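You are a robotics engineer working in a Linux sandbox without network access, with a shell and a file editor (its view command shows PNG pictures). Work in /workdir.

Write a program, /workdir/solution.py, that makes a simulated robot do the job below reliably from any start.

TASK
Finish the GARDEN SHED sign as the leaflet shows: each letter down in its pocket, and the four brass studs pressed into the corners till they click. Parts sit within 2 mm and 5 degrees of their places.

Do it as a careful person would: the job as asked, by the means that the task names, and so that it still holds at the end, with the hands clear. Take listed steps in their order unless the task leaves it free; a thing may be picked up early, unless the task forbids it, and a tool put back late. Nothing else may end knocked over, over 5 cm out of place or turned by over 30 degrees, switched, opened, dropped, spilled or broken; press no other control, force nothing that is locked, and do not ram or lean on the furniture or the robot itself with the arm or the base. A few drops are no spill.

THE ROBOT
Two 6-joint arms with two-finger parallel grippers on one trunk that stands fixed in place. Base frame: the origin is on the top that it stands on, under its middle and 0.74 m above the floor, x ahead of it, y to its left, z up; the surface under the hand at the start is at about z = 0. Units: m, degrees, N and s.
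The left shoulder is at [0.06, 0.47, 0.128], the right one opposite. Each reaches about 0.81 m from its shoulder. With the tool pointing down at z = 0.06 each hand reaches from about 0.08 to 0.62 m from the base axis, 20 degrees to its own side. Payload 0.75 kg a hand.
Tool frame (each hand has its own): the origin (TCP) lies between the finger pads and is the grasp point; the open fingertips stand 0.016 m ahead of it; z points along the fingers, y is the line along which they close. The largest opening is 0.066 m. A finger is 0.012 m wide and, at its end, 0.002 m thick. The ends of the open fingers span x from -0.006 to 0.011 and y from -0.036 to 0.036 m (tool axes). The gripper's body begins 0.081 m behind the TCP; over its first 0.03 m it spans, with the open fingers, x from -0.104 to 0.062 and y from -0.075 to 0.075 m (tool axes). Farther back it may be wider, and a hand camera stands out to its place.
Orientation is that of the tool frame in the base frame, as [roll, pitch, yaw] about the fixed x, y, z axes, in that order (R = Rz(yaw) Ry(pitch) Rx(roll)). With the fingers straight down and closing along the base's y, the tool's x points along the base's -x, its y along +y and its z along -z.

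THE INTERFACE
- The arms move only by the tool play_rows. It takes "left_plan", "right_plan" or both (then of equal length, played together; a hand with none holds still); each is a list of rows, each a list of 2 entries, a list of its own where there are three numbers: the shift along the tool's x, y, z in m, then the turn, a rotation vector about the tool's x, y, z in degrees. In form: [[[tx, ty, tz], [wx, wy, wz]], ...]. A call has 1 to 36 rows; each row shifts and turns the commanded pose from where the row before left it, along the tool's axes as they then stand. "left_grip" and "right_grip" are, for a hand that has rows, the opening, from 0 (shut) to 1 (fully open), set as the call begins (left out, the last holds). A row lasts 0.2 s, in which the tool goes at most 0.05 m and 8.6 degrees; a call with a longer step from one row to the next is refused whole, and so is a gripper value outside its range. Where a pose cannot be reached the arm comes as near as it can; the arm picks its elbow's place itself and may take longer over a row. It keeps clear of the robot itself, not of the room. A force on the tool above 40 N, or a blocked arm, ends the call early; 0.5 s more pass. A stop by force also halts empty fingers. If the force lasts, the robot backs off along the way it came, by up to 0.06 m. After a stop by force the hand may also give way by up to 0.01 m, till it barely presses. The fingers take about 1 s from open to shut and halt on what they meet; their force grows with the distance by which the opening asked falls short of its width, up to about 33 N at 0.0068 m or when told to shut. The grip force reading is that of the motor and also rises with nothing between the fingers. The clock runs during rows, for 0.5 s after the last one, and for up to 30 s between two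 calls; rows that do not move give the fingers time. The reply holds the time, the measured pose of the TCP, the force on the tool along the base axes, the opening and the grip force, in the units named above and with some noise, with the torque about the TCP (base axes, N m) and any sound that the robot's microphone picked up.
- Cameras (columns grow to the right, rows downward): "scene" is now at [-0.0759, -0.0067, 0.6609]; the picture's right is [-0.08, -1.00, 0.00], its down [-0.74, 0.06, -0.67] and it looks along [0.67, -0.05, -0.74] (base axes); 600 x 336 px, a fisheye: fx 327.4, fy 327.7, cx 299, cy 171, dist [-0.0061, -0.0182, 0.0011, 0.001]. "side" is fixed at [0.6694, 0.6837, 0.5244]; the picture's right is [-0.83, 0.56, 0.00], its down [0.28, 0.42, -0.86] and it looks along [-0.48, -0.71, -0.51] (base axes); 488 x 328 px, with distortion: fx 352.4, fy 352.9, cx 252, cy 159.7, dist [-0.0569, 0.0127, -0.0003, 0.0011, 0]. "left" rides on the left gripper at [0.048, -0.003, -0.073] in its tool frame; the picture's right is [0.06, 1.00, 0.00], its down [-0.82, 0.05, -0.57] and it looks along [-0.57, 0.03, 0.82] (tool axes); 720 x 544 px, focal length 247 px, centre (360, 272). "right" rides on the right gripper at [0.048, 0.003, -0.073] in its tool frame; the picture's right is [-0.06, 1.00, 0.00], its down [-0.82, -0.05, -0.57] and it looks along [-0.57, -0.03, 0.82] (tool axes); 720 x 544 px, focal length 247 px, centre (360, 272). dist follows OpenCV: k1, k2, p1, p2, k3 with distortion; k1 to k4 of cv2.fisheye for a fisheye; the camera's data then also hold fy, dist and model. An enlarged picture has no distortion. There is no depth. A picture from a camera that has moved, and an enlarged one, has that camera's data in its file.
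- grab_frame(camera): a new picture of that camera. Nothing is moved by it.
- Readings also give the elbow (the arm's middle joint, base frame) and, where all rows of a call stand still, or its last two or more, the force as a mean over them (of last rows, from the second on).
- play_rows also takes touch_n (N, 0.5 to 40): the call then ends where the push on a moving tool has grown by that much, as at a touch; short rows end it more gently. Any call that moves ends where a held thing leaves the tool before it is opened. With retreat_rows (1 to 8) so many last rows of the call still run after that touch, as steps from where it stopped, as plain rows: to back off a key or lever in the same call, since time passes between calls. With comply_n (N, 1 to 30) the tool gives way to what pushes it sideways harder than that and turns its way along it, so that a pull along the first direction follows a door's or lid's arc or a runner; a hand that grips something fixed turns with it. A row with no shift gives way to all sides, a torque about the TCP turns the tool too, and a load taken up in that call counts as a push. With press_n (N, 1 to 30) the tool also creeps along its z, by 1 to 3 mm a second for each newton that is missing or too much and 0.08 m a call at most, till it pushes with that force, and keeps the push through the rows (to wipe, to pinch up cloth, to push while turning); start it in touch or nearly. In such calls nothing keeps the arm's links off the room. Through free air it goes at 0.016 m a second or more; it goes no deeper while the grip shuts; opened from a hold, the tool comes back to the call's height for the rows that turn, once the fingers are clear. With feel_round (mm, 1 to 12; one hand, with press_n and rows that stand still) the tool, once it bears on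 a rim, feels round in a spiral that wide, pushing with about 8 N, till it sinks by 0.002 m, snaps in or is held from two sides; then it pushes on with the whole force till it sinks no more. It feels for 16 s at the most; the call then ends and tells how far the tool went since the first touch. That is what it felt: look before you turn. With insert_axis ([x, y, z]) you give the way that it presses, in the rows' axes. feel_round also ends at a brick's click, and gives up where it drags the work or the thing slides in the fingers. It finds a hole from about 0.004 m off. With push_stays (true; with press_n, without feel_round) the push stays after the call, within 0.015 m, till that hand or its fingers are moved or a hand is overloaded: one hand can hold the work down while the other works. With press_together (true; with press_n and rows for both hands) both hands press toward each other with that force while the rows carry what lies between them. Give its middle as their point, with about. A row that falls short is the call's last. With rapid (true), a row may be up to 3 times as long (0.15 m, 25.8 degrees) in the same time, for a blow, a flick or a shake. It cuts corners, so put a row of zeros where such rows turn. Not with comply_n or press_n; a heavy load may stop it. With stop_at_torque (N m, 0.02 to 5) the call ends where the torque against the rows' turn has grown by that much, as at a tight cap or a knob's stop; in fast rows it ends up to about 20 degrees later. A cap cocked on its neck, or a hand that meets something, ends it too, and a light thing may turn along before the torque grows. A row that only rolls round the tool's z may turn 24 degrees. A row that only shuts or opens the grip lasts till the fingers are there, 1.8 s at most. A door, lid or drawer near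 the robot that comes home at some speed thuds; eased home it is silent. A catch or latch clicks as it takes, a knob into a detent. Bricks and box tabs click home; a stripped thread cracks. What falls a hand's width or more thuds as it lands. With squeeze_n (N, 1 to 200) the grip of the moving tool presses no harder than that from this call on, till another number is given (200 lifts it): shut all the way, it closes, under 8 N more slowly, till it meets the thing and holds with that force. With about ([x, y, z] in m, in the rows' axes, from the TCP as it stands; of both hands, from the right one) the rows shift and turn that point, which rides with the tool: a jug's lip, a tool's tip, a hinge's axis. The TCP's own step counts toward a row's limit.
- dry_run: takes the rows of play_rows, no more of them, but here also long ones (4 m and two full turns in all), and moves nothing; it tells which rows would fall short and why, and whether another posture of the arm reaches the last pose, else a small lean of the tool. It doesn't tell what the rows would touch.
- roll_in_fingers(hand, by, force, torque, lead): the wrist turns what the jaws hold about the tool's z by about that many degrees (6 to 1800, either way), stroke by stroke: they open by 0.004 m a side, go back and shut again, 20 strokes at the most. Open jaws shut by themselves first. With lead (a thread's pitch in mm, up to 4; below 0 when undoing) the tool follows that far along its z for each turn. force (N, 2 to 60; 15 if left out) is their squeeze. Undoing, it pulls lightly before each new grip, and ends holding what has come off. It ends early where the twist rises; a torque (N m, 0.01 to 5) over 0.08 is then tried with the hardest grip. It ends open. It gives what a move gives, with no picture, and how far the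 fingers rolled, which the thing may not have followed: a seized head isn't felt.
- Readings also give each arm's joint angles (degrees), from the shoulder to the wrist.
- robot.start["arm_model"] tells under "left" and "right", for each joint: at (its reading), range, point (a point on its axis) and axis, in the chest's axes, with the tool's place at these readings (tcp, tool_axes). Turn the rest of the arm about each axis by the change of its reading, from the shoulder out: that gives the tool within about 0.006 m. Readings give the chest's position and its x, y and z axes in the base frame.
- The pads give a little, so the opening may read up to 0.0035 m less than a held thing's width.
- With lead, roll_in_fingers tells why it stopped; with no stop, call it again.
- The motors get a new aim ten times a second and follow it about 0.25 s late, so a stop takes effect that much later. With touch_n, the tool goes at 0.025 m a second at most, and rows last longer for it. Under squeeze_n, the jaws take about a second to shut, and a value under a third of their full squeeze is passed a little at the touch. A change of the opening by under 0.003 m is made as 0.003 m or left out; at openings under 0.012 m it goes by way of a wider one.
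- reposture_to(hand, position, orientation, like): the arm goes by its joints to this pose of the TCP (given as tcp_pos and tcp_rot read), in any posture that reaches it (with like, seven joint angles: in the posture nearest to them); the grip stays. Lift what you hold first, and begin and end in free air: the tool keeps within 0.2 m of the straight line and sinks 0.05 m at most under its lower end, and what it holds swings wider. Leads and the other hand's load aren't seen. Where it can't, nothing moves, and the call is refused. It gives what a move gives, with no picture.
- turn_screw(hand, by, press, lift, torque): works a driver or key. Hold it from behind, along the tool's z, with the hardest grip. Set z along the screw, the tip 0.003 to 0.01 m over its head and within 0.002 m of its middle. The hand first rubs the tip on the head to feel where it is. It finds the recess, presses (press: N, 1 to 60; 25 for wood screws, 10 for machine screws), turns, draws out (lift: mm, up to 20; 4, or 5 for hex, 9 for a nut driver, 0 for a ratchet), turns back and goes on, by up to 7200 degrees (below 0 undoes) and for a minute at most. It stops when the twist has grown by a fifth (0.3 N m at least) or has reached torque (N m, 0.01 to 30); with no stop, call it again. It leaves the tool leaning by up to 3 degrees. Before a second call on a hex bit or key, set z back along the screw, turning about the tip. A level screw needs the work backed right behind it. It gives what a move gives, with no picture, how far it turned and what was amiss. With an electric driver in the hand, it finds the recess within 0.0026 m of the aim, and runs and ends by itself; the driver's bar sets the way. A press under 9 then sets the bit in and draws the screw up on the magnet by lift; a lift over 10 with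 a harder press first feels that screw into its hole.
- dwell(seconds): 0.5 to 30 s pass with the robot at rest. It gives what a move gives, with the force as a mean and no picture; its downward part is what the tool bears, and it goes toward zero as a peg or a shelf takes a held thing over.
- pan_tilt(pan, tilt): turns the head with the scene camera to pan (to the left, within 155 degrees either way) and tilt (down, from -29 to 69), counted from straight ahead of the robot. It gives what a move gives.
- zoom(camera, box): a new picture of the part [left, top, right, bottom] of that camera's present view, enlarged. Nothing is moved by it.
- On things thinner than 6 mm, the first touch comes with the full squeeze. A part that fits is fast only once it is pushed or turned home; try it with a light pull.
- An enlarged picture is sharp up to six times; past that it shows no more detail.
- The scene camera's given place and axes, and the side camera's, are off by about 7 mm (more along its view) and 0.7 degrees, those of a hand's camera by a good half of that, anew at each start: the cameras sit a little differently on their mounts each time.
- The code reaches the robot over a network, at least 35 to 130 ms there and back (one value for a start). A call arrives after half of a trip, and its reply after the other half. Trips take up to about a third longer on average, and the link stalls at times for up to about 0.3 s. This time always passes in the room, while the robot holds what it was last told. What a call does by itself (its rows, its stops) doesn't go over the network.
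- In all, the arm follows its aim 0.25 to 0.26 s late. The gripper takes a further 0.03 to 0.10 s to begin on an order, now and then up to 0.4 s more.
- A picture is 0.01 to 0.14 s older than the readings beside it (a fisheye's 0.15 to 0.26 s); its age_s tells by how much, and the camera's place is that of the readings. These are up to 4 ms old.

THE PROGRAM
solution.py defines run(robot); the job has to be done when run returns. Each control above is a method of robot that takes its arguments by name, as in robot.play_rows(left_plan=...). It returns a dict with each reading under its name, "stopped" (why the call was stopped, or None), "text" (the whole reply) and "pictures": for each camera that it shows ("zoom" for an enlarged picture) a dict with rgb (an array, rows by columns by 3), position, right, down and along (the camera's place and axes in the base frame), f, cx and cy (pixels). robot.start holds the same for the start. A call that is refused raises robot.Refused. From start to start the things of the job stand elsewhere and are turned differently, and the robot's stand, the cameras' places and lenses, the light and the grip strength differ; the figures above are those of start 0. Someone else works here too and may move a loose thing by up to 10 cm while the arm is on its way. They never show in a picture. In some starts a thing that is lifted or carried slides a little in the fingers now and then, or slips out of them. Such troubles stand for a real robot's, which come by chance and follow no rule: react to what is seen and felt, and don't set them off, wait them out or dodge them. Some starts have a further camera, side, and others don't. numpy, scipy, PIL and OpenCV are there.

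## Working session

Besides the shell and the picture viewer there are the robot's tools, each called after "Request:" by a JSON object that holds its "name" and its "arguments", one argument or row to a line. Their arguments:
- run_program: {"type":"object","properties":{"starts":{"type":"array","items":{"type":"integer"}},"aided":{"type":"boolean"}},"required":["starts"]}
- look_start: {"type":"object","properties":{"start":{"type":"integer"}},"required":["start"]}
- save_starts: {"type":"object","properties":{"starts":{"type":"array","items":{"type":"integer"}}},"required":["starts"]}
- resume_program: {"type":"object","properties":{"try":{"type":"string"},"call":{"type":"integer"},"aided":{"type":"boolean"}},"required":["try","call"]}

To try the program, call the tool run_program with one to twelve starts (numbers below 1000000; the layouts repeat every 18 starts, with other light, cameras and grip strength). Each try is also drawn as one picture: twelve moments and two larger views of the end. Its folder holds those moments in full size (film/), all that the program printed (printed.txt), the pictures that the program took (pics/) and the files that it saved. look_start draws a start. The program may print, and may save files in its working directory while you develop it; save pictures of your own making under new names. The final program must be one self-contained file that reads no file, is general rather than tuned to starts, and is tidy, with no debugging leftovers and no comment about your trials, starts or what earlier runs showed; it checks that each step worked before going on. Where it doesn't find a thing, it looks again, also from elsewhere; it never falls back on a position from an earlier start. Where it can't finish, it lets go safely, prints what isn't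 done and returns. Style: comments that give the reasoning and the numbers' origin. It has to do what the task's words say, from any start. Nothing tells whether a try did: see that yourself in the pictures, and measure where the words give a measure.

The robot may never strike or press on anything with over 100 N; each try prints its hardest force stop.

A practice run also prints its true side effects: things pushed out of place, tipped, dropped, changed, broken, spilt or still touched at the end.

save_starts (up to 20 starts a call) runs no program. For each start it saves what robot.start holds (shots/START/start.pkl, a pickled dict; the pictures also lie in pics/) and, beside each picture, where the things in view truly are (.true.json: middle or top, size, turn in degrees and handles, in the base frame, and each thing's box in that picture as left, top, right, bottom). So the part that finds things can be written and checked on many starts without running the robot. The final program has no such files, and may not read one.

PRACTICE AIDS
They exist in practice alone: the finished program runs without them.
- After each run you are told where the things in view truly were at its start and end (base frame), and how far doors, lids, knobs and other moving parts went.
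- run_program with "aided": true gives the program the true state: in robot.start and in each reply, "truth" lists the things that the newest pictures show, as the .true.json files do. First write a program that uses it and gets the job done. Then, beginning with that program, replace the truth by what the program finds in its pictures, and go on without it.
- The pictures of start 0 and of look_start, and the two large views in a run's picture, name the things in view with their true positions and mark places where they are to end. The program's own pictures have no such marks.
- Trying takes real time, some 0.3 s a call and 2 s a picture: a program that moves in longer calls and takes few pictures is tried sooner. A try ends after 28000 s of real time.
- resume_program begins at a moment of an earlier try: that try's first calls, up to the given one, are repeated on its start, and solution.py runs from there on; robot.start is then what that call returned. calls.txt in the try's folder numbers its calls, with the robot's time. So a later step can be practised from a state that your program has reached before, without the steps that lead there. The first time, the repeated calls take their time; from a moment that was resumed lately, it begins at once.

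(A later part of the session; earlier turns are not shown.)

```bash
cd /workdir && cat src/c_vision.py src/d_recognise.py
```

```text
# ---------------------------------------------------------------- fitting shapes to pictures

# Relative changes of red, green and blue -> brightness and two colour differences. Colour counts
# double, because shadows change the brightness alone.
CONTRAST = np.array([[1 / 3, 2, 0], [1 / 3, -2, 2], [1 / 3, 0, -2]], np.float32)
# Relative change per pixel at which an edge counts half; about three times the pictures' grain.
FAINT = 0.03
# A shape that is truly there finds 0.7 to 0.95 of its edges in a picture, a wrong one about 0.5.
GOOD = 0.6


def camera_pose(picture):
    axes = np.array([picture['right'], picture['down'], picture['along']]).T
    return frame(Rotation.from_matrix(axes).as_matrix(), 1000 * np.array(picture['position']))


class View:
    """A pinhole picture with the pose of its camera (x right, y down, z along the view)."""

    def __init__(self, picture, pose, grey=None):
        self.grey = grey
        self.rgb = np.asarray(picture['rgb'], np.float32)
        self.size = np.array(self.rgb.shape[1::-1])
        self.f = float(picture['f'])
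        self.centre = np.array([picture['cx'], picture['cy']]) - 0.5
        self.pose = pose
        self.levels = {}

    @property
    def eye(self):
        return self.pose[:3, 3]

    def local(self, points):
        return (np.asarray(points) - self.eye) @ self.pose[:3, :3]

    def project(self, points):
        v = self.local(points)
        return self.f * v[..., :2] / np.maximum(v[..., 2:], 1.0) + self.centre

    def shows(self, points, margin=4):
        uv = self.project(points)
        return (self.local(points)[..., Z] > 20) & ((uv > margin) & (uv < self.size - 1 - margin)).all(-1)

    def scale(self, point):
        """Pixels per mm at a point."""
        return self.f / max(self.local(point)[Z], 20.0)

    def point_at(self, pixels, height):
        """Where pixels' rays meet a level plane."""
        rays = (pixels - self.centre) / self.f @ self.pose[:3, :2].T + self.pose[:3, 2]
        return self.eye + rays * (height - self.eye[Z]) / np.minimum(rays[..., 2:], -1e-3)

    def grey_at(self, points):
        """The middle colour at those of some points that the picture shows."""
        u, v = self.project(points[self.shows(points)]).astype(int).T
        return np.median(self.rgb[v, u], 0)

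    def tints(self):
        """Brightness, redness and yellowness of each pixel, against the table's grey."""
        if 'tints' not in self.levels:
            logs = np.log((cv2.GaussianBlur(self.rgb, (0, 0), 0.9) + 8) / (self.grey + 8))
            self.levels['tints'] = (logs @ CONTRAST * [1, 0.5, 0.5]).astype(np.float32)
        return self.levels['tints']

    def slopes(self, level):
        """Relative change of each colour along the columns and rows, at 1 / 2**level size."""
        if level not in self.levels:
            image = self.rgb
            for _ in range(level):
                image = cv2.pyrDown(image)
            base = cv2.GaussianBlur(image, (0, 0), 5) + 12
            image = cv2.GaussianBlur(image, (0, 0), 0.7)
            self.levels[level] = [cv2.Sobel(image, -1, *order, scale=1 / 8) / base for order in ((1, 0), (0, 1))]
        return self.levels[level]

    def strength(self, pixels, normals, cues, level):
        """How strong an edge with these normals is at pixels [point, try, uv].

        A point with a cue answers only to that change of colour along its normal.
        """
        where = (pixels / 2 ** level).astype(np.float32)
        du, dv = (cv2.remap(slope, where, None, cv2.INTER_LINEAR) for slope in self.slopes(level))
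        nu, nv = normals.astype(np.float32).T[:, :, None, None]
        across, lengthwise = du * nu + dv * nv, dv * nu - du * nv
        cued = (across * cues[:, None].astype(np.float32)).sum(2)
        plain = length(across @ CONTRAST)
        return np.maximum(np.where(cues.any(1)[:, None], cued, plain) - 0.6 * length(lengthwise @ CONTRAST), 0)


def mosaic(tiles, pose):
    """One view made of enlarged pictures that were all taken from the same pose."""
    f = max(tile['f'] for tile in tiles)
    corners = np.array([(np.array([(0, 0), tile['rgb'].shape[1::-1]]) - (tile['cx'], tile['cy'])) * f / tile['f']
                        for tile in tiles])
    centre = -corners[:, 0].min(0)
    width, height = (corners[:, 1].max(0) + centre).astype(int)
    rgb = np.zeros((height, width, 3), np.uint8)
    for tile, corner in zip(tiles, corners[:, 0]):
        k = f / tile['f']
        cv2.warpAffine(np.ascontiguousarray(tile['rgb'], np.uint8), np.c_[k * np.eye(2), corner + centre + (k - 1) / 2],
                       (width, height), rgb, cv2.INTER_LINEAR, cv2.BORDER_TRANSPARENT)
    return View({'rgb': rgb, 'f': f, 'cx': centre[0], 'cy': centre[1]}, pose)


class Outline:
    """The edges that a group of solids shows in one view, kept in the group's frame."""

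    def __init__(self, view, pieces, pose, blockers=(), most=500):
        eye = carry(inv(pose), view.eye)
        found = []
        for solid, place in pieces:
            points, tangents, cues = solid.edges(carry(inv(place), eye))
            found.append((carry(place, points), tangents @ place[:3, :3].T, cues))
        points, tangents, cues = (np.vstack(part) for part in zip(*found))
        world = carry(pose, points)
        keep = np.flatnonzero(view.shows(world))
        others = [(solid, pose @ place) for solid, place in pieces] if len(pieces) > 1 else []
        for solid, place in [*blockers, *others]:
            rays = unit(world[keep] - view.eye)
            near = length(np.cross(rays, place[:3, 3] - view.eye)) < solid.radius
            if near.any():
                back = inv(place)
                near[near] = solid.hides(carry(back, world[keep[near]]), carry(back, view.eye))
                keep = keep[~near]
        self.share = len(keep) / max(len(points), 1)
        keep = keep[np.linspace(0, len(keep) - 1, min(most, len(keep))).astype(int)]
        self.view, self.points, self.tangents, self.cues = view, points[keep], tangents[keep], cues[keep]

    def __len__(self):
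        return len(self.points)

    def drawn(self, pose):
        """World points, their pixels and the picture normals (to the right of the tangents)."""
        world = carry(pose, self.points)
        pixels = self.view.project(world)
        run = unit(self.view.project(world + 0.1 * self.tangents @ pose[:3, :3].T) - pixels)
        return world, pixels, run[:, ::-1] * [-1, 1]

    def measure(self, pose, spread):
        """Per point: pixels to the picture's edge nearby, trust in it (0..1), and its Jacobian."""
        view = self.view
        world, pixels, normals = self.drawn(pose)
        level = int(np.clip(np.log2(spread / 1.2), 0, 3))
        reach = int(2.5 * spread / 2 ** level) + 2
        steps = np.arange(-reach, reach + 1.0) * 2 ** level
        s = view.strength(pixels[:, None] + steps[:, None] * normals[:, None], normals, self.cues, level)
        before, middle, after = s[:, :-2], s[:, 1:-1], s[:, 2:]
        peak = (middle > before) & (middle >= after)
        offsets = steps[1:-1] + 2 ** level * peak * 0.5 * (after - before) / np.maximum(2 * middle - before - after, 1e-9)
        weights = peak * middle ** 2 / (middle ** 2 + FAINT ** 2) * np.exp(-0.5 * (offsets / spread) ** 2)
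        total = weights.sum(1)
        push = np.c_[view.f * normals, -((pixels - view.centre) * normals).sum(1)]
        push = push / view.local(world)[:, 2:] @ view.pose[:3, :3].T
        jacobian = np.c_[push, np.radians(np.cross(world - pose[:3, 3], push))]
        return (weights * offsets).sum(1) / (total + 1e-9), np.minimum(total, 1), jacobian


class Fit:
    """Pose at which a group of solids lies best on the edges of some views.

    pieces: (solid, pose in the group's frame); blockers: (solid, world pose) that may hide them;
    doubt: how far the guess may be off along and about the world's axes; slack: how far (mm) the
    edges may be from where they are drawn at first.
    """

    def __init__(self, views, pieces, guess, doubt, slack, blockers=(), start=None):
        self.pose = guess if start is None else start
        prior = np.diag(1 / np.square(doubt, dtype=float)) if np.ndim(doubt) == 1 else inv(doubt)
        self.score, self.count, self.share, self.cover = 0.0, 0, 0.0, inv(prior)
        scales = [view.scale(self.pose[:3, 3]) if pieces[0][0].radius < 100 else
                  view.f / abs(view.eye[Z] - self.pose[2, 3]) for view in views]
        while True:
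            outlines = [Outline(view, pieces, self.pose, blockers) for view in views]
            used = [(o, max(slack * k, 0.9)) for o, k in zip(outlines, scales) if len(o) > 5]
            if not used:
                return
            for _ in range(3):
                normal, pull, trusts = prior.copy(), prior @ gap(self.pose, guess), []
                for outline, spread in used:
                    offsets, trust, jacobian = outline.measure(self.pose, spread)
                    # Neighbouring points err together, so about four of them count as one.
                    weighted = jacobian.T * (trust / (trust + 0.2) / (4 * spread ** 2))
                    normal += weighted @ jacobian
                    pull += weighted @ offsets
                    trusts.append(trust)
                self.pose = nudge(self.pose, np.linalg.solve(normal, pull))
            if slack <= 0.25 or slack * max(scales) <= 0.9:
                break
            slack = max(slack * 0.6, 0.25)
        self.outlines, self.trusts = [o for o, _ in used], trusts
        trust = np.concatenate(trusts)
        self.score, self.count, self.cover = trust.mean(), len(trust), inv(normal)
        self.share = max(o.share for o in outlines)


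def slide(view, pieces, guess, reach, blockers=(), grain=1.5):
    """The guess moved across the view, by up to reach, to where its edges find most support."""
    outline = Outline(view, pieces, guess, blockers, most=150)
    if len(outline) < 6:
        return guess, 0.0
    world, pixels, normals = outline.drawn(guess)
    scale = view.scale(world.mean(0))
    level = int(np.clip(np.round(np.log2(grain * scale / 1.5)), 0, 3))
    steps = np.arange(-reach, reach + 0.01, max(grain, reach / 20))
    moves = np.stack(np.meshgrid(steps, steps), -1).reshape(-1, 2)
    moves = moves[length(moves) <= reach + 0.01]
    nearness = view.f / view.local(world)[:, Z]
    s = view.strength(pixels[:, None] + moves * nearness[:, None, None], normals, outline.cues, level)
    support = (s / (s + 2 * FAINT)).mean(0) * (1 - 0.15 * (length(moves) / reach) ** 2)
    best = support.argmax()
    return shift(*view.pose[:3, :2] @ moves[best]) @ guess, support[best]


# ---------------------------------------------------------------- telling what a thing is

# Each stuff as ranges of brightness, redness (red over green) and yellowness (green over blue),
# all as logarithms relative to the table's grey, so that light and colour cast drop out.
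STUFFS = {
    'cream': [(-0.9, 9), (-0.04, 0.19), (0.09, 0.35)],
    'paper': [(0.1, 9), (-0.03, 0.12), (0.03, 0.2)],
    'wood': [(-1.2, 9), (0.13, 0.4), (0.33, 0.62)],
    'brass': [(-2.2, 9), (0.05, 0.7), (0.72, 9)],
    'green': [(-2, 9), (-9, -0.1), (0.08, 9)],
    'blue': [(-2, 9), (-9, -0.12), (-9, -0.08)],
}


def stuff(view, name):
    """Mask of the pixels that have a stuff's colour."""
    low, high = np.array(STUFFS[name]).T
    mask = cv2.inRange(view.tints(), low, high) > 0
    if name in ('cream', 'paper'):
        # Where the picture is burnt out, these two show no tint any more.
        mask |= (view.rgb[..., 0] > 238) & (view.rgb[..., 2] > 200)
    return mask.astype(np.uint8)


def disc(radius):
    return cv2.getStructuringElement(cv2.MORPH_ELLIPSE, (2 * int(radius) + 1,) * 2)


def paint(mask, triangles, value):
    for triangle in np.round(16 * np.clip(triangles, -1e4, 1e4)).astype(np.int32):
        cv2.fillConvexPoly(mask, triangle, value, shift=4)
    return mask


def shadow(view, placed):
    """Mask of the pixels that placed solids cover."""
    mask = np.zeros(view.rgb.shape[:2], np.uint8)
    for solid, pose in placed:
        triangles = carry(pose, solid.triangles)
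        paint(mask, view.project(triangles[(view.local(triangles)[..., Z] > 5).all(1)]), 1)
    return mask


class Gallery:
    """Small drawings of every letter from 200 directions (14 degrees apart), to match a view with.

    A drawing has three layers: the silhouette, and the edges as the cosine and sine of twice their
    direction, so that edges which cross cancel and edges which run together add up.
    """
    CELL, CELLS, PLAY = 2.5, 28, 3

    def __init__(self):
        height = np.linspace(-1, 1, 200)
        around = np.arange(200) * np.pi * (3 - 5 ** 0.5)
        directions = np.c_[np.sqrt(1 - height ** 2)[:, None] * np.c_[np.cos(around), np.sin(around)], height]
        self.turns = [aligned(direction, [0, 0, -1]) for direction in directions]
        drawings = np.array([self.draw(SHAPES[name], spin) for name in OUTLINES for spin in self.turns])
        self.drawings = unit(drawings.reshape(len(drawings), -1))

    def draw(self, solid, spin):
        size = int(self.CELL * self.CELLS)
        points, tangents, _ = solid.edges(-1e4 * spin[2, :3])
        u, v = np.round(carry(spin, points)[:, :2] + (size - 1) / 2).astype(int).T
        run = carry(spin, tangents) @ [1, 1j, 0]
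        edges = np.zeros((size, size), complex)
        np.add.at(edges, (v, u), 2 * run ** 2 / (abs(run) + 1e-6))
        fill = paint(np.zeros((size, size), np.float32), carry(spin, solid.triangles)[..., :2] + (size - 1) / 2, 1)
        layers = np.dstack([0.35 * (fill - cv2.GaussianBlur(fill, (0, 0), 4)), edges.real, edges.imag])
        return cv2.resize(cv2.GaussianBlur(layers.astype(np.float32), (0, 0), 1.2), (self.CELLS,) * 2,
                          interpolation=cv2.INTER_AREA)

    def guesses(self, view, point, cream):
        """For each letter its likeliest poses near a point, as (match, name, pose), best first."""
        # Look straight at the point, 1 mm to a pixel.
        ray = view.local(point)
        aim = aligned([0, 0, 1], unit(ray))
        mm = np.arange(-50, 50.5)
        grid = np.dstack([*np.meshgrid(mm, mm), np.zeros((101, 101))])
        pixels = view.project(point + grid @ (view.pose @ aim)[:3, :3].T).astype(np.float32)
        image = cv2.GaussianBlur(np.dstack([view.rgb, cream.astype(np.float32)]), (0, 0), 0.35 * view.scale(point))
        patch = cv2.remap(image, pixels, None, cv2.INTER_LINEAR, borderMode=cv2.BORDER_REPLICATE)
        logs = np.log(patch[..., :3] + 12) @ CONTRAST
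        slopes = cv2.Sobel(logs, -1, 1, 0, scale=1 / 8) + 1j * cv2.Sobel(logs, -1, 0, 1, scale=1 / 8)
        edges = -(slopes ** 2).sum(2)
        edges *= (cv2.dilate(patch[..., 3], disc(2)) + 0.2) / (abs(edges) + (2 * FAINT) ** 2)
        layers = cv2.GaussianBlur(np.dstack([2 * patch[..., 3], edges.real, edges.imag]).astype(np.float32), (0, 0), 1.2)

        size = self.CELLS + 2 * self.PLAY
        moves = np.argwhere(disc(self.PLAY))
        rolls = np.arange(0, 360, 10)
        windows = []
        for roll in rolls:
            axes = self.CELL * turn(Z, roll)[:2, :2]
            turned = cv2.warpAffine(layers, np.c_[axes, 50 - axes.sum(1) * (size - 1) / 2], (size, size),
                                    flags=cv2.INTER_LINEAR | cv2.WARP_INVERSE_MAP)
            turned[..., 1:] = turned[..., 1:] @ turn(Z, 2 * roll)[:2, :2]
            windows += [turned[v:v + self.CELLS, u:u + self.CELLS].ravel() for u, v in moves]
        matches = (self.drawings @ np.array(windows).T).reshape(len(OUTLINES), len(self.turns), len(rolls), -1)
        found = []
        for name, match in zip(OUTLINES, matches):
            best = match.max(2)
            kept = []
            for way, roll in zip(*np.unravel_index(np.argsort(-best, None)[:150], best.shape)):
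                move = self.CELL * (moves[match[way, roll].argmax()] - self.PLAY)
                pose = view.pose @ shift(*ray) @ aim @ turn(Z, rolls[roll]) @ shift(*move) @ self.turns[way]
                if len(kept) < 4 and all(length(gap(other, pose @ same)[3:]) > 25
                                         for other in kept for same in LOOKALIKES[name]):
                    kept.append(pose)
                    found.append((best[way, roll], name, pose))
        return sorted(found, key=lambda guess: -guess[0])


def alone(name):
    return [(SHAPES[name], np.eye(4))]


def colour_of(view, name):
    """Mask of a part's colour, without the thin seams where two other colours blend."""
    return cv2.morphologyEx(stuff(view, 'brass' if name == 'stud' else 'cream'), cv2.MORPH_OPEN, disc(2))


def merit(view, name, fit, colour):
    """How well a fit explains a view: edges found against edges missed, and outline against colour."""
    inside = shadow(view, [(SHAPES[name], fit.pose)])
    rim = cv2.dilate(inside, disc(4 * view.scale(fit.pose[:3, 3]))) - inside
    # Brass mirrors its surroundings along its outline, so colour that is missing there says little.
    wrong = (rim & colour).sum() + (inside > colour).sum() * (0.3 if name == 'stud' else 1)
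    return (fit.score - 0.6) * fit.count / 100 - 2 * wrong / max(inside.sum(), 1)


def which_letter(gallery, view, point, names, blockers, colour):
    """Fits of the named letters near a point, as (merit, name, fit), best first."""
    guesses = [guess for guess in gallery.guesses(view, point, colour) if guess[1] in names]
    fits = [(name, Fit([view], alone(name), pose, [6, 6, 6, 12, 12, 12], 2.5, blockers))
            for match, name, pose in guesses[:12] if match >= 0.7 * guesses[0][0]]
    return sorted(((merit(view, name, fit, colour), name, fit) for name, fit in fits), key=lambda found: -found[0])


# A stud comes to rest upright, on its dome, on peg and rim (48 degrees by its profile) or on its side.
STUD_RESTS = [np.eye(4), turn(Y, 180)] + [turn(Z, way) @ turn(Y, tilt) for tilt in (48, 90) for way in range(0, 360, 30)]


def stud_fits(view, point, blockers):
    """For each way that a stud rests, its fit near a point and that fit's merit."""
    colour = colour_of(view, 'stud')
    found = []
    for rest in STUD_RESTS:
        guess = shift(*point) @ rest
        start = slide(view, alone('stud'), guess, 3.5, blockers, grain=0.7)[0]
        fit = Fit([view], alone('stud'), guess, [4, 4, 4, 1, 1, 15], 0.8, blockers, start)
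        found.append((merit(view, 'stud', fit, colour), fit))
    return found
```

```bash
cd /workdir && cat src/e_scene.py src/f_arm.py
```

```text
# ---------------------------------------------------------------- what lies where

# The stretch of the table that the arms can work on, as a chart with 2 mm cells.
CELL = 2.0
CHART = np.dstack(np.meshgrid(np.arange(50, 680, CELL), np.arange(-620, 504, CELL), indexing='ij'))
# The mast of the head camera with its foot, and the arms' pedestals.
ROBOT = [(block(95, 75, 0, 700), shift(-85))] + [(block(95, 95, 0, 170), shift(60, y)) for y in (470, -470)]


def chart(view, mask, height):
    """A view's mask laid out on the table, as if all in it were at one height."""
    points = np.dstack([CHART, np.full(CHART.shape[:2], height)])
    return cv2.remap(mask, view.project(points).astype(np.float32), None, cv2.INTER_NEAREST) * view.shows(points)


def patches(view, name, height, least):
    """The chart's points in each patch of a stuff that is over least mm² large, largest first."""
    mask = cv2.morphologyEx(chart(view, stuff(view, name), height), cv2.MORPH_OPEN, disc(1))
    count, labels, stats, _ = cv2.connectedComponentsWithStats(cv2.morphologyEx(mask, cv2.MORPH_CLOSE, disc(2)))
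    areas = stats[:, cv2.CC_STAT_AREA] * CELL ** 2
    return [CHART[labels == k] for k in sorted(range(1, count), key=lambda k: -areas[k]) if areas[k] > least]


def footprint(points, height):
    """Pose (x along the longer side) and half sizes of the smallest rectangle round points."""
    (x, y), sides, angle = cv2.minAreaRect(points.astype(np.float32))
    return shift(x, y, height) @ turn(Z, angle + 90 * (sides[0] < sides[1])), np.sort(sides)[::-1] / 2


def blobs(view, mask, height, width, least):
    """Points where a mask is dense over about this width, densest first."""
    density = cv2.GaussianBlur(chart(view, mask, height).astype(np.float32), (0, 0), width / 4 / CELL)
    peaks = (density > least) & (density >= cv2.dilate(density, disc(width / 2 / CELL)))
    points = []
    for point in CHART[peaks][np.argsort(-density[peaks])]:
        if all(length(point - other[:2]) > width / 2 for other in points):
            points.append(np.r_[point, height])
    return points


def levelled(pose, height=None):
    """The pose laid level, with its heading kept."""
    x, y, z = pose[:3, 3]
    return shift(x, y, z if height is None else height) @ turn(Z, heading(pose[:3, 0]))


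class Part:
    """A loose letter or stud; it is sure once it is beyond doubt what it is and how it lies."""

    def __init__(self, name, pose, sure=False):
        self.name, self.pose, self.sure = name, pose, sure

    @property
    def point(self):
        return self.pose[:3, 3]


class Scene:
    """The things on the table, as last seen."""

    def __init__(self, robot):
        self.robot = robot
        self.gallery = Gallery()
        self.eye = None  # pose of the head camera
        self.plaque = None
        self.boards, self.bystanders = [], []
        self.parts = []
        self.filled = set()  # indices of PLACES

    def seated(self, but=None):
        """The parts in the plaque, in its frame."""
        return [(SHAPES[PLACES[k][0]], PLACES[k][1]) for k in self.filled if k != but]

    def supports(self):
        return self.boards + [(solid, self.plaque @ place) for solid, place in PLAQUE_BLOCKS + self.seated()]

    def loose(self, but=None):
        return [(SHAPES[part.name], part.pose) for part in self.parts if part is not but]

    def solids(self, but=None):
        return self.supports() + self.loose(but) + self.bystanders + ROBOT

    def wanted(self):
        return [name for k, (name, _) in enumerate(PLACES) if k not in self.filled]

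    def bare(self, room, but=None):
        """Points of the table with this much room all round."""
        points = np.array([(x, y, 0) for x in range(100, 550, 15) for y in range(-390, 391, 15)])
        return points[clearance(points + [0, 0, 8], self.solids(but), room, table=False) >= room]

    def overview(self):
        """Enlarged pictures of the head camera, joined into one view of the whole chart."""
        whole = self.robot.grab_frame(camera='scene')['pictures']['scene']
        size = np.array(whole['rgb'].shape[1::-1])
        tiles = []
        for y in (340, -340, 0):
            # In a fisheye the distance from the picture's centre goes with the angle off its axis.
            ray = carry(inv(camera_pose(whole)), [290, y, 0])
            middle = [whole['cx'], whole['cy']] + whole['f'] * unit(ray[:2]) * np.arctan2(length(ray[:2]), ray[Z])
            half = whole['f'] * np.array([0.25, 0.31])
            box = np.r_[np.maximum(middle - half, 0), np.minimum(middle + half, size)].round()
            tiles.append(self.robot.zoom(camera='scene', box=box.tolist())['pictures']['zoom'])
        return mosaic(tiles, camera_pose(whole) if self.eye is None else self.eye)

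    def survey(self, view):
        """Bring everything up to date from the head camera's view."""
        view.grey = view.grey_at(np.array([(x, y, 0) for x in (100, 130) for y in range(-320, 321, 20)]))
        self.find_plaque(view)
        self.find_furniture(view)
        for k in sorted(self.filled):
            name, place = PLACES[k]
            inside = shadow(view, [(SHAPES[name], self.plaque @ place)])
            if (inside & colour_of(view, name)).sum() < 0.4 * inside.sum():
                self.filled.remove(k)
        self.parts = [part for part in self.parts if part.name == 'stud' or self.still_there(view, part)]
        self.find_parts(view)

    def find_plaque(self, view):
        green = patches(view, 'green', PLAQUE_TOP, 15000)
        if not green:
            raise Trouble('the plaque is not in sight')
        pieces = [(PLAQUE, np.eye(4))] + self.seated()
        rough = footprint(green[0], PLAQUE_TOP)[0]
        tilt = 2 if self.eye is None else 0.1
        fits = [Fit([view], pieces, guess, [15, 15, 8 * tilt, tilt, tilt, 3], 3.5,
                    start=slide(view, pieces, guess, 22, grain=2)[0])
                for guess in rough @ turn(Z, np.array([0, -2.5, 2.5, 180, 177.5, 182.5]))]
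        best = max(fits, key=lambda fit: fit.score)
        if best.score < 0.5:
            raise Trouble('the plaque is not plain to see')
        self.plaque = levelled(best.pose, PLAQUE_TOP)
        if self.eye is None:
            # The camera's given pose is a little off; the plaque lies level at a known height.
            self.eye = view.pose = self.plaque @ inv(best.pose) @ view.pose

    def find_furniture(self, view):
        self.boards, self.bystanders = [], []
        for points in patches(view, 'wood', BOARD_TOP, 15000):
            guess = footprint(points, BOARD_TOP)[0]
            fit = Fit([view], [(BOARD, np.eye(4))], guess, [8, 8, 0.01, 0.01, 0.01, 2], 6, self.loose())
            self.boards.append((BOARD, fit.pose))
        for points in patches(view, 'blue', 15, 2000):
            # Cloth, with folds up to 30 high; strips follow its outline better than one box.
            for strip in np.array_split(points, 8):
                self.bystanders.append((block(*np.ptp(strip, axis=0) / 2 + 1, 0, 30),
                                        shift(*(strip.min(0) + strip.max(0)) / 2)))
        for points in patches(view, 'paper', 0, 12000)[:1]:
            # The leaflet, 420 wide and 330 tall, leans back by 36 degrees from its foot.
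            foot = np.median([points[points[:, Y] == y, X].min() for y in np.unique(points[:, Y])])
            middle = np.percentile(points[abs(points[:, X] - foot - 25) < 15, Y], [2, 98]).mean()
            self.bystanders.append((block(6, 215, -5, 335), shift(foot, middle) @ turn(Y, 36)))

    def blockers(self, but=None):
        """What may hide a loose part."""
        return self.supports() + self.loose(but)

    def still_there(self, view, part):
        fit = Fit([view], alone(part.name), part.pose, [4, 4, 1, 2, 2, 3], 2.5, self.blockers(part))
        return fit.score > GOOD and length(gap(part.pose, fit.pose)) < 6

    def rest(self, name, pose, eye):
        """A pose moved along the line of sight to where the part touches what it lies on."""
        steps = unit(pose[:3, 3] - eye) * np.arange(-35, 35, 0.25)[:, None]
        points = carry(pose, SHAPES[name].points) + steps[:, None]
        misfit = abs(clearance(points, self.supports()).min(1)) + 0.04 * length(steps)
        if tilt_of(pose) > 15:
            # What leans or stands most likely has its foot on the table.
            misfit += np.minimum(abs(points[..., Z].min(1)), 3)
        return shift(*steps[misfit.argmin()]) @ pose

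    def letter_from(self, view, name, fit):
        """The pose of a fitted letter: on its support, and with its front the likelier way."""
        pose = fit.pose
        if name in FLIPS:
            # A letter that stands on its side has slid off a board and turned its front away from it.
            away = unit(np.diff([clearance(carry(pose, [[0, 0, z]]) * [1, 1, 0] + [0, 0, 8], self.boards, 80, False)[0]
                                 for z in (-9, 9)]))[0]
            if pose[2, 2] + 0.15 * away < 0:
                pose = pose @ FLIPS[name]
        return self.rest(name, levelled(pose) if tilt_of(pose) < 7 else pose, view.eye)

    def strangers(self, view, name, hidden=()):
        """Where a view shows a part's colour that no known thing accounts for, and that colour."""
        known = self.loose() + [(solid, self.plaque @ place) for solid, place in self.seated()] + self.bystanders
        margin = 4 * view.f / view.eye[Z]
        colour = colour_of(view, name) & (1 - cv2.dilate(shadow(view, [*known, *hidden]), disc(margin)))
        return blobs(view, colour, 12, 18, 0.42) if name == 'stud' else blobs(view, colour, 24, 44, 0.3)

    def find_parts(self, view, hidden=()):
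        """Add the parts in a view that aren't known yet."""
        names = set(self.wanted()) - {'stud'}
        tried = []
        while names:
            # Letters that lie close together make one blob; each one found uncovers the next.
            points = [point for point in self.strangers(view, 'A', hidden)
                      if all(length(point - other) > 8 for other in tried)]
            if not points or len(tried) > 24:
                break
            tried.append(points[0])
            found = which_letter(self.gallery, view, points[0], names, [*self.blockers(), *hidden], colour_of(view, 'A'))
            if found and found[0][2].score > 0.45:
                best, name, fit = found[0]
                pose = self.letter_from(view, name, fit)
                rival = max([other[0] for other in found if other[1] != name], default=-9)
                if all(length(part.point - pose[:3, 3]) > 17 for part in self.parts):
                    self.parts.append(Part(name, pose, tilt_of(pose) < 1 and fit.score > GOOD and best > rival + 0.15))
        self.parts += [Part('stud', shift(*point)) for point in self.strangers(view, 'stud', hidden)]

# ---------------------------------------------------------------- the arms

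# Links as in robot.start["arm_model"]: shoulder to elbow (forward, up), forearm, wrist to TCP.
UPPER_ARM, FOREARM, HAND = (59.5, 300.0), 300.0, 200.0
# Joints: waist, shoulder, elbow, forearm roll, wrist pitch, wrist roll. The ranges are the
# model's less a margin; they also keep off the stretched elbow and the straight wrist.
LOWEST = np.array([-150, -95, 24, -120, 14, -168.0])
HIGHEST = np.array([150, 67, 165, 120, 122, 168.0])
# A joint stays put until its command leads it by this much (friction against a soft servo).
DEAD_BAND = np.array([0.15, 1.1, 0.5, 0.2, 0.2, 0.2])
# The middle of that band lies off zero by the arm's weight.
SAG = np.array([0, -1.3, -0.45, 0, -0.05, 0])


def forward(shoulder, joints):
    q = np.moveaxis(np.asarray(joints, float), -1, 0)
    return (shift(*shoulder) @ turn(Z, q[0]) @ turn(Y, q[1]) @ shift(UPPER_ARM[0], 0, UPPER_ARM[1])
            @ turn(Y, q[2]) @ shift(z=FOREARM) @ turn(Z, q[3]) @ turn(Y, q[4]) @ turn(Z, q[5]) @ shift(z=HAND))


def inverse(shoulder, pose):
    """Joint angles, elbow up, for tool pose(s); out of reach the elbow comes out stretched."""
    wrist = pose[..., :3, 3] - HAND * pose[..., :3, 2] - shoulder
    upper, skew = np.hypot(*UPPER_ARM), np.arctan2(*UPPER_ARM)
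    bend = np.arccos(np.clip(((wrist ** 2).sum(-1) - upper ** 2 - FOREARM ** 2) / (2 * upper * FOREARM), -1, 1))
    lean = (np.arctan2(length(wrist[..., :2]), wrist[..., Z])
            - np.arctan2(FOREARM * np.sin(bend), upper + FOREARM * np.cos(bend)))
    waist = heading(wrist)
    m = turn(Y, -np.degrees(lean + bend)) @ turn(Z, -waist) @ pose
    return np.stack([waist, np.degrees(lean - skew), np.degrees(bend + skew), heading(m[..., :2, 2]),
                     tilt_of(m), heading(m[..., 2, :2] * [-1, 1])], -1)


class Drive:
    """Moves one arm so that its readings, not its commands, end up where they are wanted."""

    def __init__(self, robot, name):
        self.robot, self.name = robot, name
        self.side = 1 if name == 'left' else -1
        model = robot.start['arm_model'][name]
        self.shoulder = 1000 * (np.array(model['point'][1]) + robot.start['chest position'])
        self.note(robot.start)
        self.command = self.joints
        # Command minus reading at which each joint starts to move down (row 0) and up (row 1).
        self.leads = SAG + np.array([-DEAD_BAND, DEAD_BAND])

    def note(self, reply):
        self.reply = reply
        axes = Rotation.from_euler('xyz', reply[self.name + '_tcp_rot'], degrees=True).as_matrix()
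        self.reading = frame(axes, 1000 * np.array(reply[self.name + '_tcp_pos']))
        self.joints = inverse(self.shoulder, self.reading)
        self.opening = 1000 * reply[self.name + '_opening']

    def reposture(self, pose):
        """Go by the joints to a pose in the readings' terms; the command is then known exactly."""
        self.command = inverse(self.shoulder, pose)
        signs = [-self.side, 1, 1, -self.side, 1, -self.side]
        self.note(self.robot.reposture_to(
            hand=self.name, position=(pose[:3, 3] / 1000).tolist(),
            orientation=Rotation.from_matrix(pose[:3, :3]).as_euler('xyz', degrees=True).tolist(),
            like=np.insert(self.command * signs, 2, 0).tolist()))

    def send(self, commands, opening=None, **options):
        """Play commanded joint angles, one to a row (more where a row would be too long)."""
        rows = []
        last = forward(self.shoulder, self.command)
        for pose in forward(self.shoulder, commands):
            step = gap(last, pose)
            count = int(max(length(step[:3]) / 49, length(step[3:]) / 8.5)) + 1
            for _ in range(count):
                own = step.reshape(2, 3) @ last[:3, :3] / count
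                rows.append([(own[0] / 1000).tolist(), own[1].tolist()])
                last = nudge(last, step / count)
        if opening is not None:
            options[self.name + '_grip'] = float(np.clip(opening / WIDEST, 0, 1))
        self.command = np.array(commands[-1])
        for first in range(0, len(rows), 36):
            self.note(self.robot.play_rows(**{self.name + '_plan': rows[first:first + 36]}, **options))
            if self.reply['stopped']:
                self.command = self.joints + self.leads.mean(0)
                raise Trouble(f'the {self.name} arm was stopped: {self.reply["stopped"]}')

    def follow(self, path, free=True, **options):
        """Lead the readings along a path of joint angles; in free air, learn the leads anew."""
        lead, last, commands = self.command - self.joints, self.joints, []
        way = np.sign(lead - self.leads.mean(0))
        moved = np.zeros(6, bool)
        for joints in path:
            # A joint turns back only for a step that is worth crossing its dead band.
            moving = ((joints - last) * way > 0) | (abs(joints - last) > DEAD_BAND / 4)
            way = np.where(moving, np.sign(joints - last), way)
            lead = np.where(moving, np.where(way > 0, self.leads[1], self.leads[0]), lead)
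            last = np.where(moving, joints, last)
            moved |= moving
            commands.append(last + lead)
        self.send(commands + commands[-1:], **options)
        if free:
            # The joints stick and slip, so only half of a miss is put down to the lead.
            missed = np.clip(last - self.joints, -1, 1) * moved
            self.leads += missed * np.where([way < 0, way > 0], 0.5, 0.25)
            self.leads = self.leads.mean(0) + [[-1], [1]] * np.clip(
                (self.leads[1] - self.leads[0]) / 2, DEAD_BAND / 2, DEAD_BAND * 1.8)


class Arm(Drive):
    """An arm with its camera, in world terms: readings are corrected by what the camera has seen."""

    def __init__(self, robot, name):
        super().__init__(robot, name)
        self.stated_mount = inv(self.reading) @ camera_pose(robot.start['pictures'][name])
        self.mount = self.stated_mount
        self.sightings = []
        self.set_errors(np.zeros(18))

    def set_errors(self, errors):
        """Errors of the joints' zeros, of the tool on its flange and of the world's frame."""
        self.errors = errors
        self.flange = nudge(np.eye(4), errors[6:12])
        self.base = nudge(shift(x=350), errors[12:]) @ shift(x=-350)

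    def pose_at(self, joints):
        return self.base @ forward(self.shoulder, joints + self.errors[:6]) @ self.flange

    def joints_for(self, pose):
        return inverse(self.shoulder, inv(self.base) @ pose @ inv(self.flange)) - self.errors[:6]

    @property
    def tool(self):
        return self.pose_at(self.joints)

    def fingers(self):
        return jaws(FINGERS, self.opening, self.tool)

    def calibrate(self, tool):
        """Take in that the tool was truly seen at this pose, and fit the errors to all sightings."""
        self.sightings.append((self.joints, tool))
        # The task gives some degrees for the readings and 7 mm and 0.7 degrees for the scene
        # camera, which sets the world's frame; that frame is levelled on the plaque, though.
        doubt = np.array([1.5, 1, 1, 2, 2, 2, .4, .4, .4, .3, .3, .3, 8, 8, .7, .2, .2, .8])

        def misfit(errors):
            self.set_errors(errors)
            gaps = [gap(self.pose_at(joints), seen) / np.repeat([0.5, 0.2], 3) for joints, seen in self.sightings]
            return np.concatenate([errors / doubt, *gaps])

        self.set_errors(least_squares(misfit, self.errors, x_scale=doubt, diff_step=None, max_nfev=6).x)

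    def look(self, point=None, half=None):
        """A picture of the hand's camera: all of it, or enlarged to half mm round a world point."""
        if point is None:
            reply = self.robot.grab_frame(camera=self.name)
        else:
            whole = View(self.robot.start['pictures'][self.name], self.tool @ self.mount)
            size = whole.size * np.clip(2 * half * whole.scale(point) / whole.size[1], 1 / 5, 1)
            corner = np.clip(whole.project(point) - size / 2, 0, whole.size - size)
            reply = self.robot.zoom(camera=self.name, box=np.r_[corner, corner + size].round().tolist())
        if self.name + '_tcp_pos' in reply:
            self.note(reply)
        return View(reply['pictures'][self.name if point is None else 'zoom'], self.tool @ self.mount)

    def find_fingertips(self):
        """Measure where the camera sits (it is some mm off) from the open fingers in its picture."""
        view = self.look(carry(self.tool, [0, 0, TIP_Z]), 45)
        view.pose = self.stated_mount
        tips = jaws(TIPS, self.opening)
        fits = [Fit([view], tips, np.eye(4), [3, 3, 4, .4, .4, .4], 2,
                    start=slide(view, tips, shift(*depth * view.pose[:3, 2]), 14, grain=1)[0])
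                for depth in (-6, 0, 6)]
        best = max(fits, key=lambda fit: fit.score)
        if best.score > 0.55:
            self.mount = inv(best.pose) @ self.stated_mount
        return best.score > 0.55

    def path(self, waypoints, speed):
        """Joint angles, row by row, through waypoints: straight for the TCP, easing in and out."""
        poses = [self.tool, *waypoints]
        joints = np.array([self.joints, *[self.joints_for(pose) for pose in waypoints]])
        places = np.array([pose[:3, 3] for pose in poses])
        rows = np.maximum(length(np.diff(places, axis=0)) / (0.2 * speed), abs(np.diff(joints, axis=0)).max(1) / 7)
        marks = np.r_[0, np.cumsum(rows + 1e-6)]
        count = int(marks[-1] + min(marks[-1], 2)) + 1
        pace = np.minimum(np.minimum(np.arange(count) + 1, count - np.arange(count)), 3)
        at = marks[-1] * np.cumsum(pace) / pace.sum()
        poses = self.pose_at(np.stack([np.interp(at, marks, q) for q in joints.T], 1))
        poses[:, :3, 3] = np.stack([np.interp(at, marks, p) for p in places.T], 1)
        return self.joints_for(poses)

    def move(self, *waypoints, speed=200, **options):
        self.follow(self.path(waypoints, speed), **options)

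    def grip(self, opening, rows=1, **options):
        self.send([self.command] * rows, opening, **options)
```

```bash
cd /workdir && cat src/g_plan.py tools/build.sh tools/xh.py tools/t2.py
```

```text
# ---------------------------------------------------------------- choosing grasps and ways

def hand_hull():
    """Points on the outside of the shut hand, and to which side each moves as the jaws open."""
    points = []
    for rings, heights in ((TIP_RINGS, (16, 12, 7, 1, -8, -20)), (FINGER_RINGS, (-36, -46, -58, -70))):
        rings = np.array(rings)
        for z in heights:
            x0, x1, inner, outer = (np.interp(z, rings[:, 0], rings[:, k]) for k in range(1, 5))
            points += [(x0, outer, z), (x1, outer, z), ((x0 + x1) / 2, outer, z), (x0, inner, z), (x1, inner, z)]
    # The body as the task gives it, the camera and the wrist, each with 5 mm to spare.
    body = [(x, 81, z) for x in np.linspace(-109, 67, 8) for z in (-76, -135)]
    body += [(x, y, -76) for x in (-109, 67) for y in (12, 46)] + [(x, 20, -65) for x in (30, 72)]
    body += [(x, 40, -135) for x in (-120, 75)] + [(x, 50, -230) for x in (-60, 60)]
    hull = np.array(points + body)
    sides = np.r_[np.ones(len(points)), np.zeros(len(body))]
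    return np.vstack([hull, hull * [1, -1, 1]]), np.r_[sides, -sides][:, None] * [0, 0.5, 0]


HULL, SPREAD = hand_hull()


def hand_room(tools, openings, solids):
    """For each tool pose, the least distance between the hand and anything else."""
    points = (HULL + np.reshape(openings, (-1, 1, 1)) * SPREAD) @ tools[:, :3, :3].transpose(0, 2, 1)
    return clearance(points + tools[:, None, :3, 3], solids, 14).min(1)


# Where a letter has flat sides right opposite each other: (width across, offset from its middle,
# cost). Off its middle, or where the two flats only just meet, the hold is second best.
GRIPS = {
    'A': [(34, -3, 0), (46, -7.5, 0.9), (46, 7.5, 0.9)],
    'D': [(34, 0, 0), (46, -3, 0)],
    'E': [(46, 0, 0), (34, -18.5, 0.6), (34, 18.5, 0.6)],
    'G': [(46, 0, 0), (34, -5, 0)],
    'H': [(34, 0, 0), (46, -12.5, 0.3), (46, 12.5, 0.3)],
    'N': [(34, 0, 0), (46, -12.5, 0.3), (46, 12.5, 0.3)],
    'R': [(34, 8.5, 0.1), (46, -12.5, 0.3)],
    'S': [(46, 0, 0)],
    'stud': [(18, 0, 0)],
}
# The jaws come up to a part this much wider than it is, from this far back.
GAPE, STANDOFF = 10.0, 36.0


def grasps_of(name):
    """Tool poses in a part's frame, pitched all round the closing line, with their widths and costs."""
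    found = []
    for width, offset, cost in GRIPS[name]:
        across = turn(Z, 90 * (width == 34))
        for pitch in np.arange(-180, 180, 7.5):
            sin, cos = np.sin(np.radians(pitch)), np.cos(np.radians(pitch))
            tip = [offset - 2 * sin, 0, -2 * cos]
            if name != 'stud' and abs(cos) > 0.6:
                # The tip's lower corner stays 2.5 above the plaque when the letter is in its pocket.
                tip[Z] = np.sign(cos) * (POCKET_DEPTH - 9 + 2.5 + 5 * abs(sin))
            for roll in (0, 180):
                tool = across @ shift(*tip) @ turn(Y, pitch) @ turn(Z, roll) @ DOWN @ shift(-TIP_X, 0, -TIP_Z)
                found.append((tool, width, cost))
    return [np.array(column) for column in zip(*found)]


def releases_of(name):
    """Ways to set a part down, as (its turn, the index of the way it then rests, cost)."""
    if name == 'stud':
        # By its profile it rolls back onto its side from up to 110 degrees, and onto its peg from 62.
        ways = [(0, 0, 0.5), (48, 1, 0), (-48, 2, 0), (90, 3, 0), (-90, 4, 0), (98, 3, 0.15), (-98, 4, 0.15),
                (54, 1, 0.05), (-54, 2, 0.05), (36, 1, 0.1), (-36, 2, 0.1)]
        return [(turn(Y, tilt), rest, cost) for tilt, rest, cost in ways]
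    # A letter falls flat from under 62 degrees, and back onto its side from 28 degrees off it.
    ways = [(0, 0, 0), (90, 1, 0.2), (-90, 2, 0.2), (104, 1, 0.5), (-104, 2, 0.5)]
    return ([(turn(Y, tilt), rest, cost) for tilt, rest, cost in ways]
            + [(turn(axis, tilt), 0, abs(tilt) / 60) for axis in (X, Y) for tilt in (20, -20, 40, -40)])


def strain(arm, tools, openings, solids, shunned=()):
    """How awkward tool poses are, from about 0 (upright, free, well in reach) to infinite."""
    costs = np.full(len(tools), np.inf)
    lean = 180 - tilt_of(tools)
    able = np.flatnonzero(lean < 54)
    joints = np.array([arm.joints_for(poses) for poses in
                       (tools[able], tools[able] @ shift(z=-STANDOFF), shift(z=45) @ tools[able])])
    margins = np.minimum(joints - LOWEST, HIGHEST - joints).min(0)
    able, margins = able[margins.min(1) > 0], margins[margins.min(1) > 0]
    if len(able):
        room = hand_room(tools[able], np.broadcast_to(openings, len(tools))[able], solids)
        # The boxes are a little larger than the things in them, so a graze is dear but not ruled out.
        costs[able] = np.where(room > -2, 2.5 * np.exp(-room.clip(-2) / 1.6), np.inf)
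        costs[able] += (lean[able] / 70) ** 2 + (lean[able] / 44) ** 4 + np.exp(-margins / [5, 5, 10, 5, 5, 4]) @ [1, 1, 2, 1, 1, 0.5]
    for pose in shunned:
        alike = (tools[:, :3, :3] * pose[:3, :3]).sum((1, 2)) > 2.85
        costs += 1.0 * (alike & (length(tools[:, :3, 3] - pose[:3, 3]) < 15))
    return costs


class Route:
    """The cheapest way to bring a part to one of some places, if need be by way of the table.

    Setting it down and taking it anew turns it over, or passes it to the other arm.
    """
    REGRASP = 1.8

    def __init__(self, scene, arms, part, places, shunned):
        self.scene, self.arms, self.part, self.shunned = scene, arms, part, shunned
        self.grasps, self.widths, self.fuss = grasps_of(part.name)
        self.solids = scene.solids(part)
        self.ends = [(k, PLACES[k][1] @ same) for k in places for same in SAME[part.name]]
        # The last 3 mm needn't be in the fingers.
        self.goals = np.array([scene.plaque @ shift(z=3) @ seat for _, seat in self.ends])
        self.onward = {arm: self.costs(arm, self.goals, self.grasps, self.widths + 6).min(0) for arm in arms}
        self.stages = self.values = None

    def costs(self, arm, poses, grasps, openings):
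        """Strain for each pose of the part (rows) and each grasp (columns)."""
        tools = (poses[:, None] @ grasps).reshape(-1, 4, 4)
        return strain(arm, tools, np.tile(openings, len(poses)), self.solids, self.shunned).reshape(len(poses), -1)

    def weigh_stages(self):
        """Find what it still costs from each way of setting the part down on a bare spot."""
        name = self.part.name
        bare = self.scene.bare(50, self.part)
        # Near the robot, where both arms reach or one of them can lean every way.
        spots = np.unique([length(bare - (135, y, 0)).argmin() for y in (0, 70, -70, 150, -150)])
        turns, rests, extra = (np.array(column) for column in zip(*releases_of(name)))
        turns = turn(Z, np.arange(0, 360, 24))[:, None] @ turns
        turns[..., 2, 3] = underside(name, turns)
        stages = np.array([shift(*bare[spot]) @ turns for spot in spots])
        touch = {arm: np.array([self.costs(arm, poses.reshape(-1, 4, 4), self.grasps, self.widths + GAPE)
                                for poses in stages]).reshape(-1, len(rests), len(self.grasps)) for arm in self.arms}
        for _ in range(4):
            values = np.min([(touch[arm] + self.fuss + self.onward[arm]).min(2) for arm in self.arms], 0)
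            values = values[:, rests] + extra + self.REGRASP
            for arm in self.arms:
                self.onward[arm] = np.minimum(self.onward[arm], (touch[arm] + values[..., None]).min((0, 1)))
        self.stages, self.values = stages.reshape(-1, 4, 4), values.ravel()

    def first(self):
        """Cost, arm, the part's pose, and grasp and width for taking it."""
        starts = self.part.pose @ SAME[self.part.name]
        takes = [self.costs(arm, starts, self.grasps, self.widths + GAPE) + self.fuss for arm in self.arms]
        totals = np.array([take + self.onward[arm] for take, arm in zip(takes, self.arms)])
        if totals.min() > np.min(takes) + self.REGRASP + 0.4:
            self.weigh_stages()
            totals = np.array([take + self.onward[arm] for take, arm in zip(takes, self.arms)])
        a, s, g = np.unravel_index(totals.argmin(), totals.shape)
        return totals.min(), self.arms[a], starts[s], self.grasps[g], self.widths[g]

    def next(self, arm, grasp, width, finish=True):
        """For the part as it is truly held: (place, pose in the plaque) or (None, pose on the table)."""
        direct = self.costs(arm, self.goals, grasp[None], [width + 6])[:, 0] + (0 if finish else np.inf)
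        if direct.min() > self.REGRASP + 0.4:
            if self.stages is None:
                self.weigh_stages()
            staged = self.costs(arm, self.stages, grasp[None], [width + GAPE])[:, 0] + np.minimum(self.values, 30)
            if staged.min() < direct.min():
                return None, self.stages[staged.argmin()]
        if direct.min() == np.inf:
            raise Trouble(f'the {self.part.name} can go nowhere as it is held')
        return self.ends[direct.argmin()]


# Tool poses at the origin, pointing down or leaning, in every roll.
STANCES = np.array([turn(Z, way) @ turn(Y, lean) @ turn(Z, roll - way) @ DOWN for lean in (0, 12, 24, 36)
                    for way in range(0, 360, 30 if lean else 360) for roll in range(0, 360, 30)])


def easiest(arm, tools, costs):
    """The tool pose with the least cost, counting in the way there."""
    costs = costs + abs(arm.joints_for(tools) - arm.joints).max(1) / 200
    return costs.min(), tools[costs.argmin()]


def vantage(arm, solids, point, toward, distance):
    """Cost and tool pose for the hand's camera to see a point from about the direction toward."""
    # This line of sight passes well clear of the fingers.
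    sight = unit(np.array([-0.2, 0, 1]))
    tools = shift(*point) @ STANCES @ shift(*-arm.mount[:3, 3] - distance * sight)
    back = -tools[:, :3, :3] @ sight
    hidden = clearance(point + back[:, None] * np.array([[22], [35], [50]]), solids, 12).min(1)
    costs = strain(arm, shift(z=-20) @ tools, WIDEST, solids) + 14 * (1 - back @ unit(toward)) + (12 - hidden) / 6
    return easiest(arm, tools, costs)
#!/bin/bash
# lib.py = all modules (for offline tests); with an argument: solution.py = modules + that file
cd /workdir
cat src/[a-z]_*.py > tools/lib.py
if [ -n "$1" ]; then cat tools/lib.py "$@" > solution.py; fi

import pickle,time,os,re
np.set_printoptions(precision=2,suppress=True,linewidth=200)
START=int(re.search(r'start(\d+)',os.getcwd()).group(1))
LOG=[]
def things(r):
    tr=r['truth'];return tr['things'] if isinstance(tr,dict) else tr
def keep(tag,view,**kw):
    LOG.append(dict(tag=tag,rgb=view.rgb.astype(np.uint8),f=view.f,cx=view.centre[0]+.5,cy=view.centre[1]+.5,pose=view.pose,**kw))
CTL=[]
_follow=Drive.follow
def follow(s,path,free=True,**k):
    q0=s.joints;_follow(s,path,free,**k);CTL.append(dict(h=s.name,q0=q0,path=np.array(path),cmd=s.command,got=s.joints,free=free))
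Drive.follow=follow
def dump(): pickle.dump(LOG,open('log.pkl','wb'));pickle.dump(CTL,open('ctl.pkl','wb'))
def lean(azimuth,tilt): return turn(Z,azimuth)@turn(Y,-tilt)@turn(Z,-azimuth)
def setup(robot,hands):
    A={h:Arm(robot,h) for h in('left','right')}
    for a in A.values(): a.reposture(shift(250,a.side*520,250)@DOWN)
    robot.pan_tilt(pan=0,tilt=56)
    TH=things(robot.grab_frame(camera='scene'))
    t=[t for t in TH if 'plaque' in t['name']][0]
    PL=shift(t['centre'][0]*1000,t['centre'][1]*1000,27)@turn(Z,t['yaw']);P=[(PLAQUE,np.eye(4))]
    for h in hands:
        a=A[h];az=heading(PL[:3,3]-a.shoulder)
        for k,(r,daz,yaw,la,lt) in enumerate(((400,0,0,0,20),(530,0,90,0,0),(460,8,-120,90,22),(460,-8,-20,-90,22))):
            T=shift(*a.shoulder[:2],150)@turn(Z,az+daz)@shift(r)@lean(la,lt)@turn(Z,yaw)@DOWN
            a.move(T)
            if k==0: print('tips',a.find_fingertips(),gap(a.stated_mount,a.mount))
            v=a.look();B=a.fingers()
            F=[Fit([v],P,PL,[10,10,10,3,3,3],4,B,start=slide(v,P,nudge(PL,np.r_[0,0,0,0,0,dy]),28,B,grain=2.5)[0]) for dy in(-3,0,3)]
            f=max(F,key=lambda f:f.score);
            if f.score>.55: a.calibrate(PL@inv(f.pose)@a.tool)
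    return A,TH,PL
def brief(a):
    t=a.reply['text'];h=a.name
    ex=[l for l in t.split('\n') if l and not re.match(r'(left|right)_|time_s|chest|head|\w+ joints allow',l)]
    return f"w {a.opening:.1f} gf {a.reply[h+'_gripper_force']} F {a.reply[h+'_force']} {' | '.join(ex)[:400]}"
from dbg import *
arms=[Arm(FakeRobot,h) for h in('left','right')]
for s in map(int,sys.argv[1:]):
    sc=load_scene(s);t0=time.time();out=[];n=0
    if s==31:
        for p in sc.parts:
            if p.name=='G' and p.point[0]>500: p.name='S'
    for ks in [[1],[0],[2],[5],[3],[4],[7],[6],[8],[9]]+[[10,11,12,13]]*4:
        ks=[k for k in ks if k not in sc.filled];name=PLACES[ks[0]][0]
        R=[Route(sc,arms,p,ks,[]) for p in sc.parts if p.name==name];F=[r.first() for r in R]
        i=np.argmin([f[0] for f in F]);r,f=R[i],F[i];part=r.part;txt=f'{name}{tilt_of(part.pose):.0f}[{f[0]:.1f}]'
        for it in range(5):
            cost,arm,pose,g,w=f
            if cost==np.inf: txt+=' INF';sc.filled.add(ks[0]);break
            k,to=r.next(arm,g,w);n+=1
            T=(to if k is None else sc.plaque@to)@g
            txt+=f' {arm.name[0]}{w}:{180-tilt_of(pose@g):.0f}/{hand_room((pose@g)[None],w+10,r.solids)[0]:.0f}>{180-tilt_of(T):.0f}'+(f'e{arm.joints_for(T)[2]:.0f}' if arm.joints_for(T)[2]<42 else '')
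            if k is not None: sc.filled.add(k);break
            j=np.argmin([length(gap(to,q)) for q in r.stages]);rel=releases_of(name);rest=rel[j%len(rel)][1]
            part.pose=r.stages[j-j%len(rel)+rest];r=Route(sc,arms,part,ks,[]);f=r.first()
        sc.parts.remove(part);out.append(txt)
    print(s,f'{time.time()-t0:.0f}s n={n}',' | '.join(out),flush=True)
```

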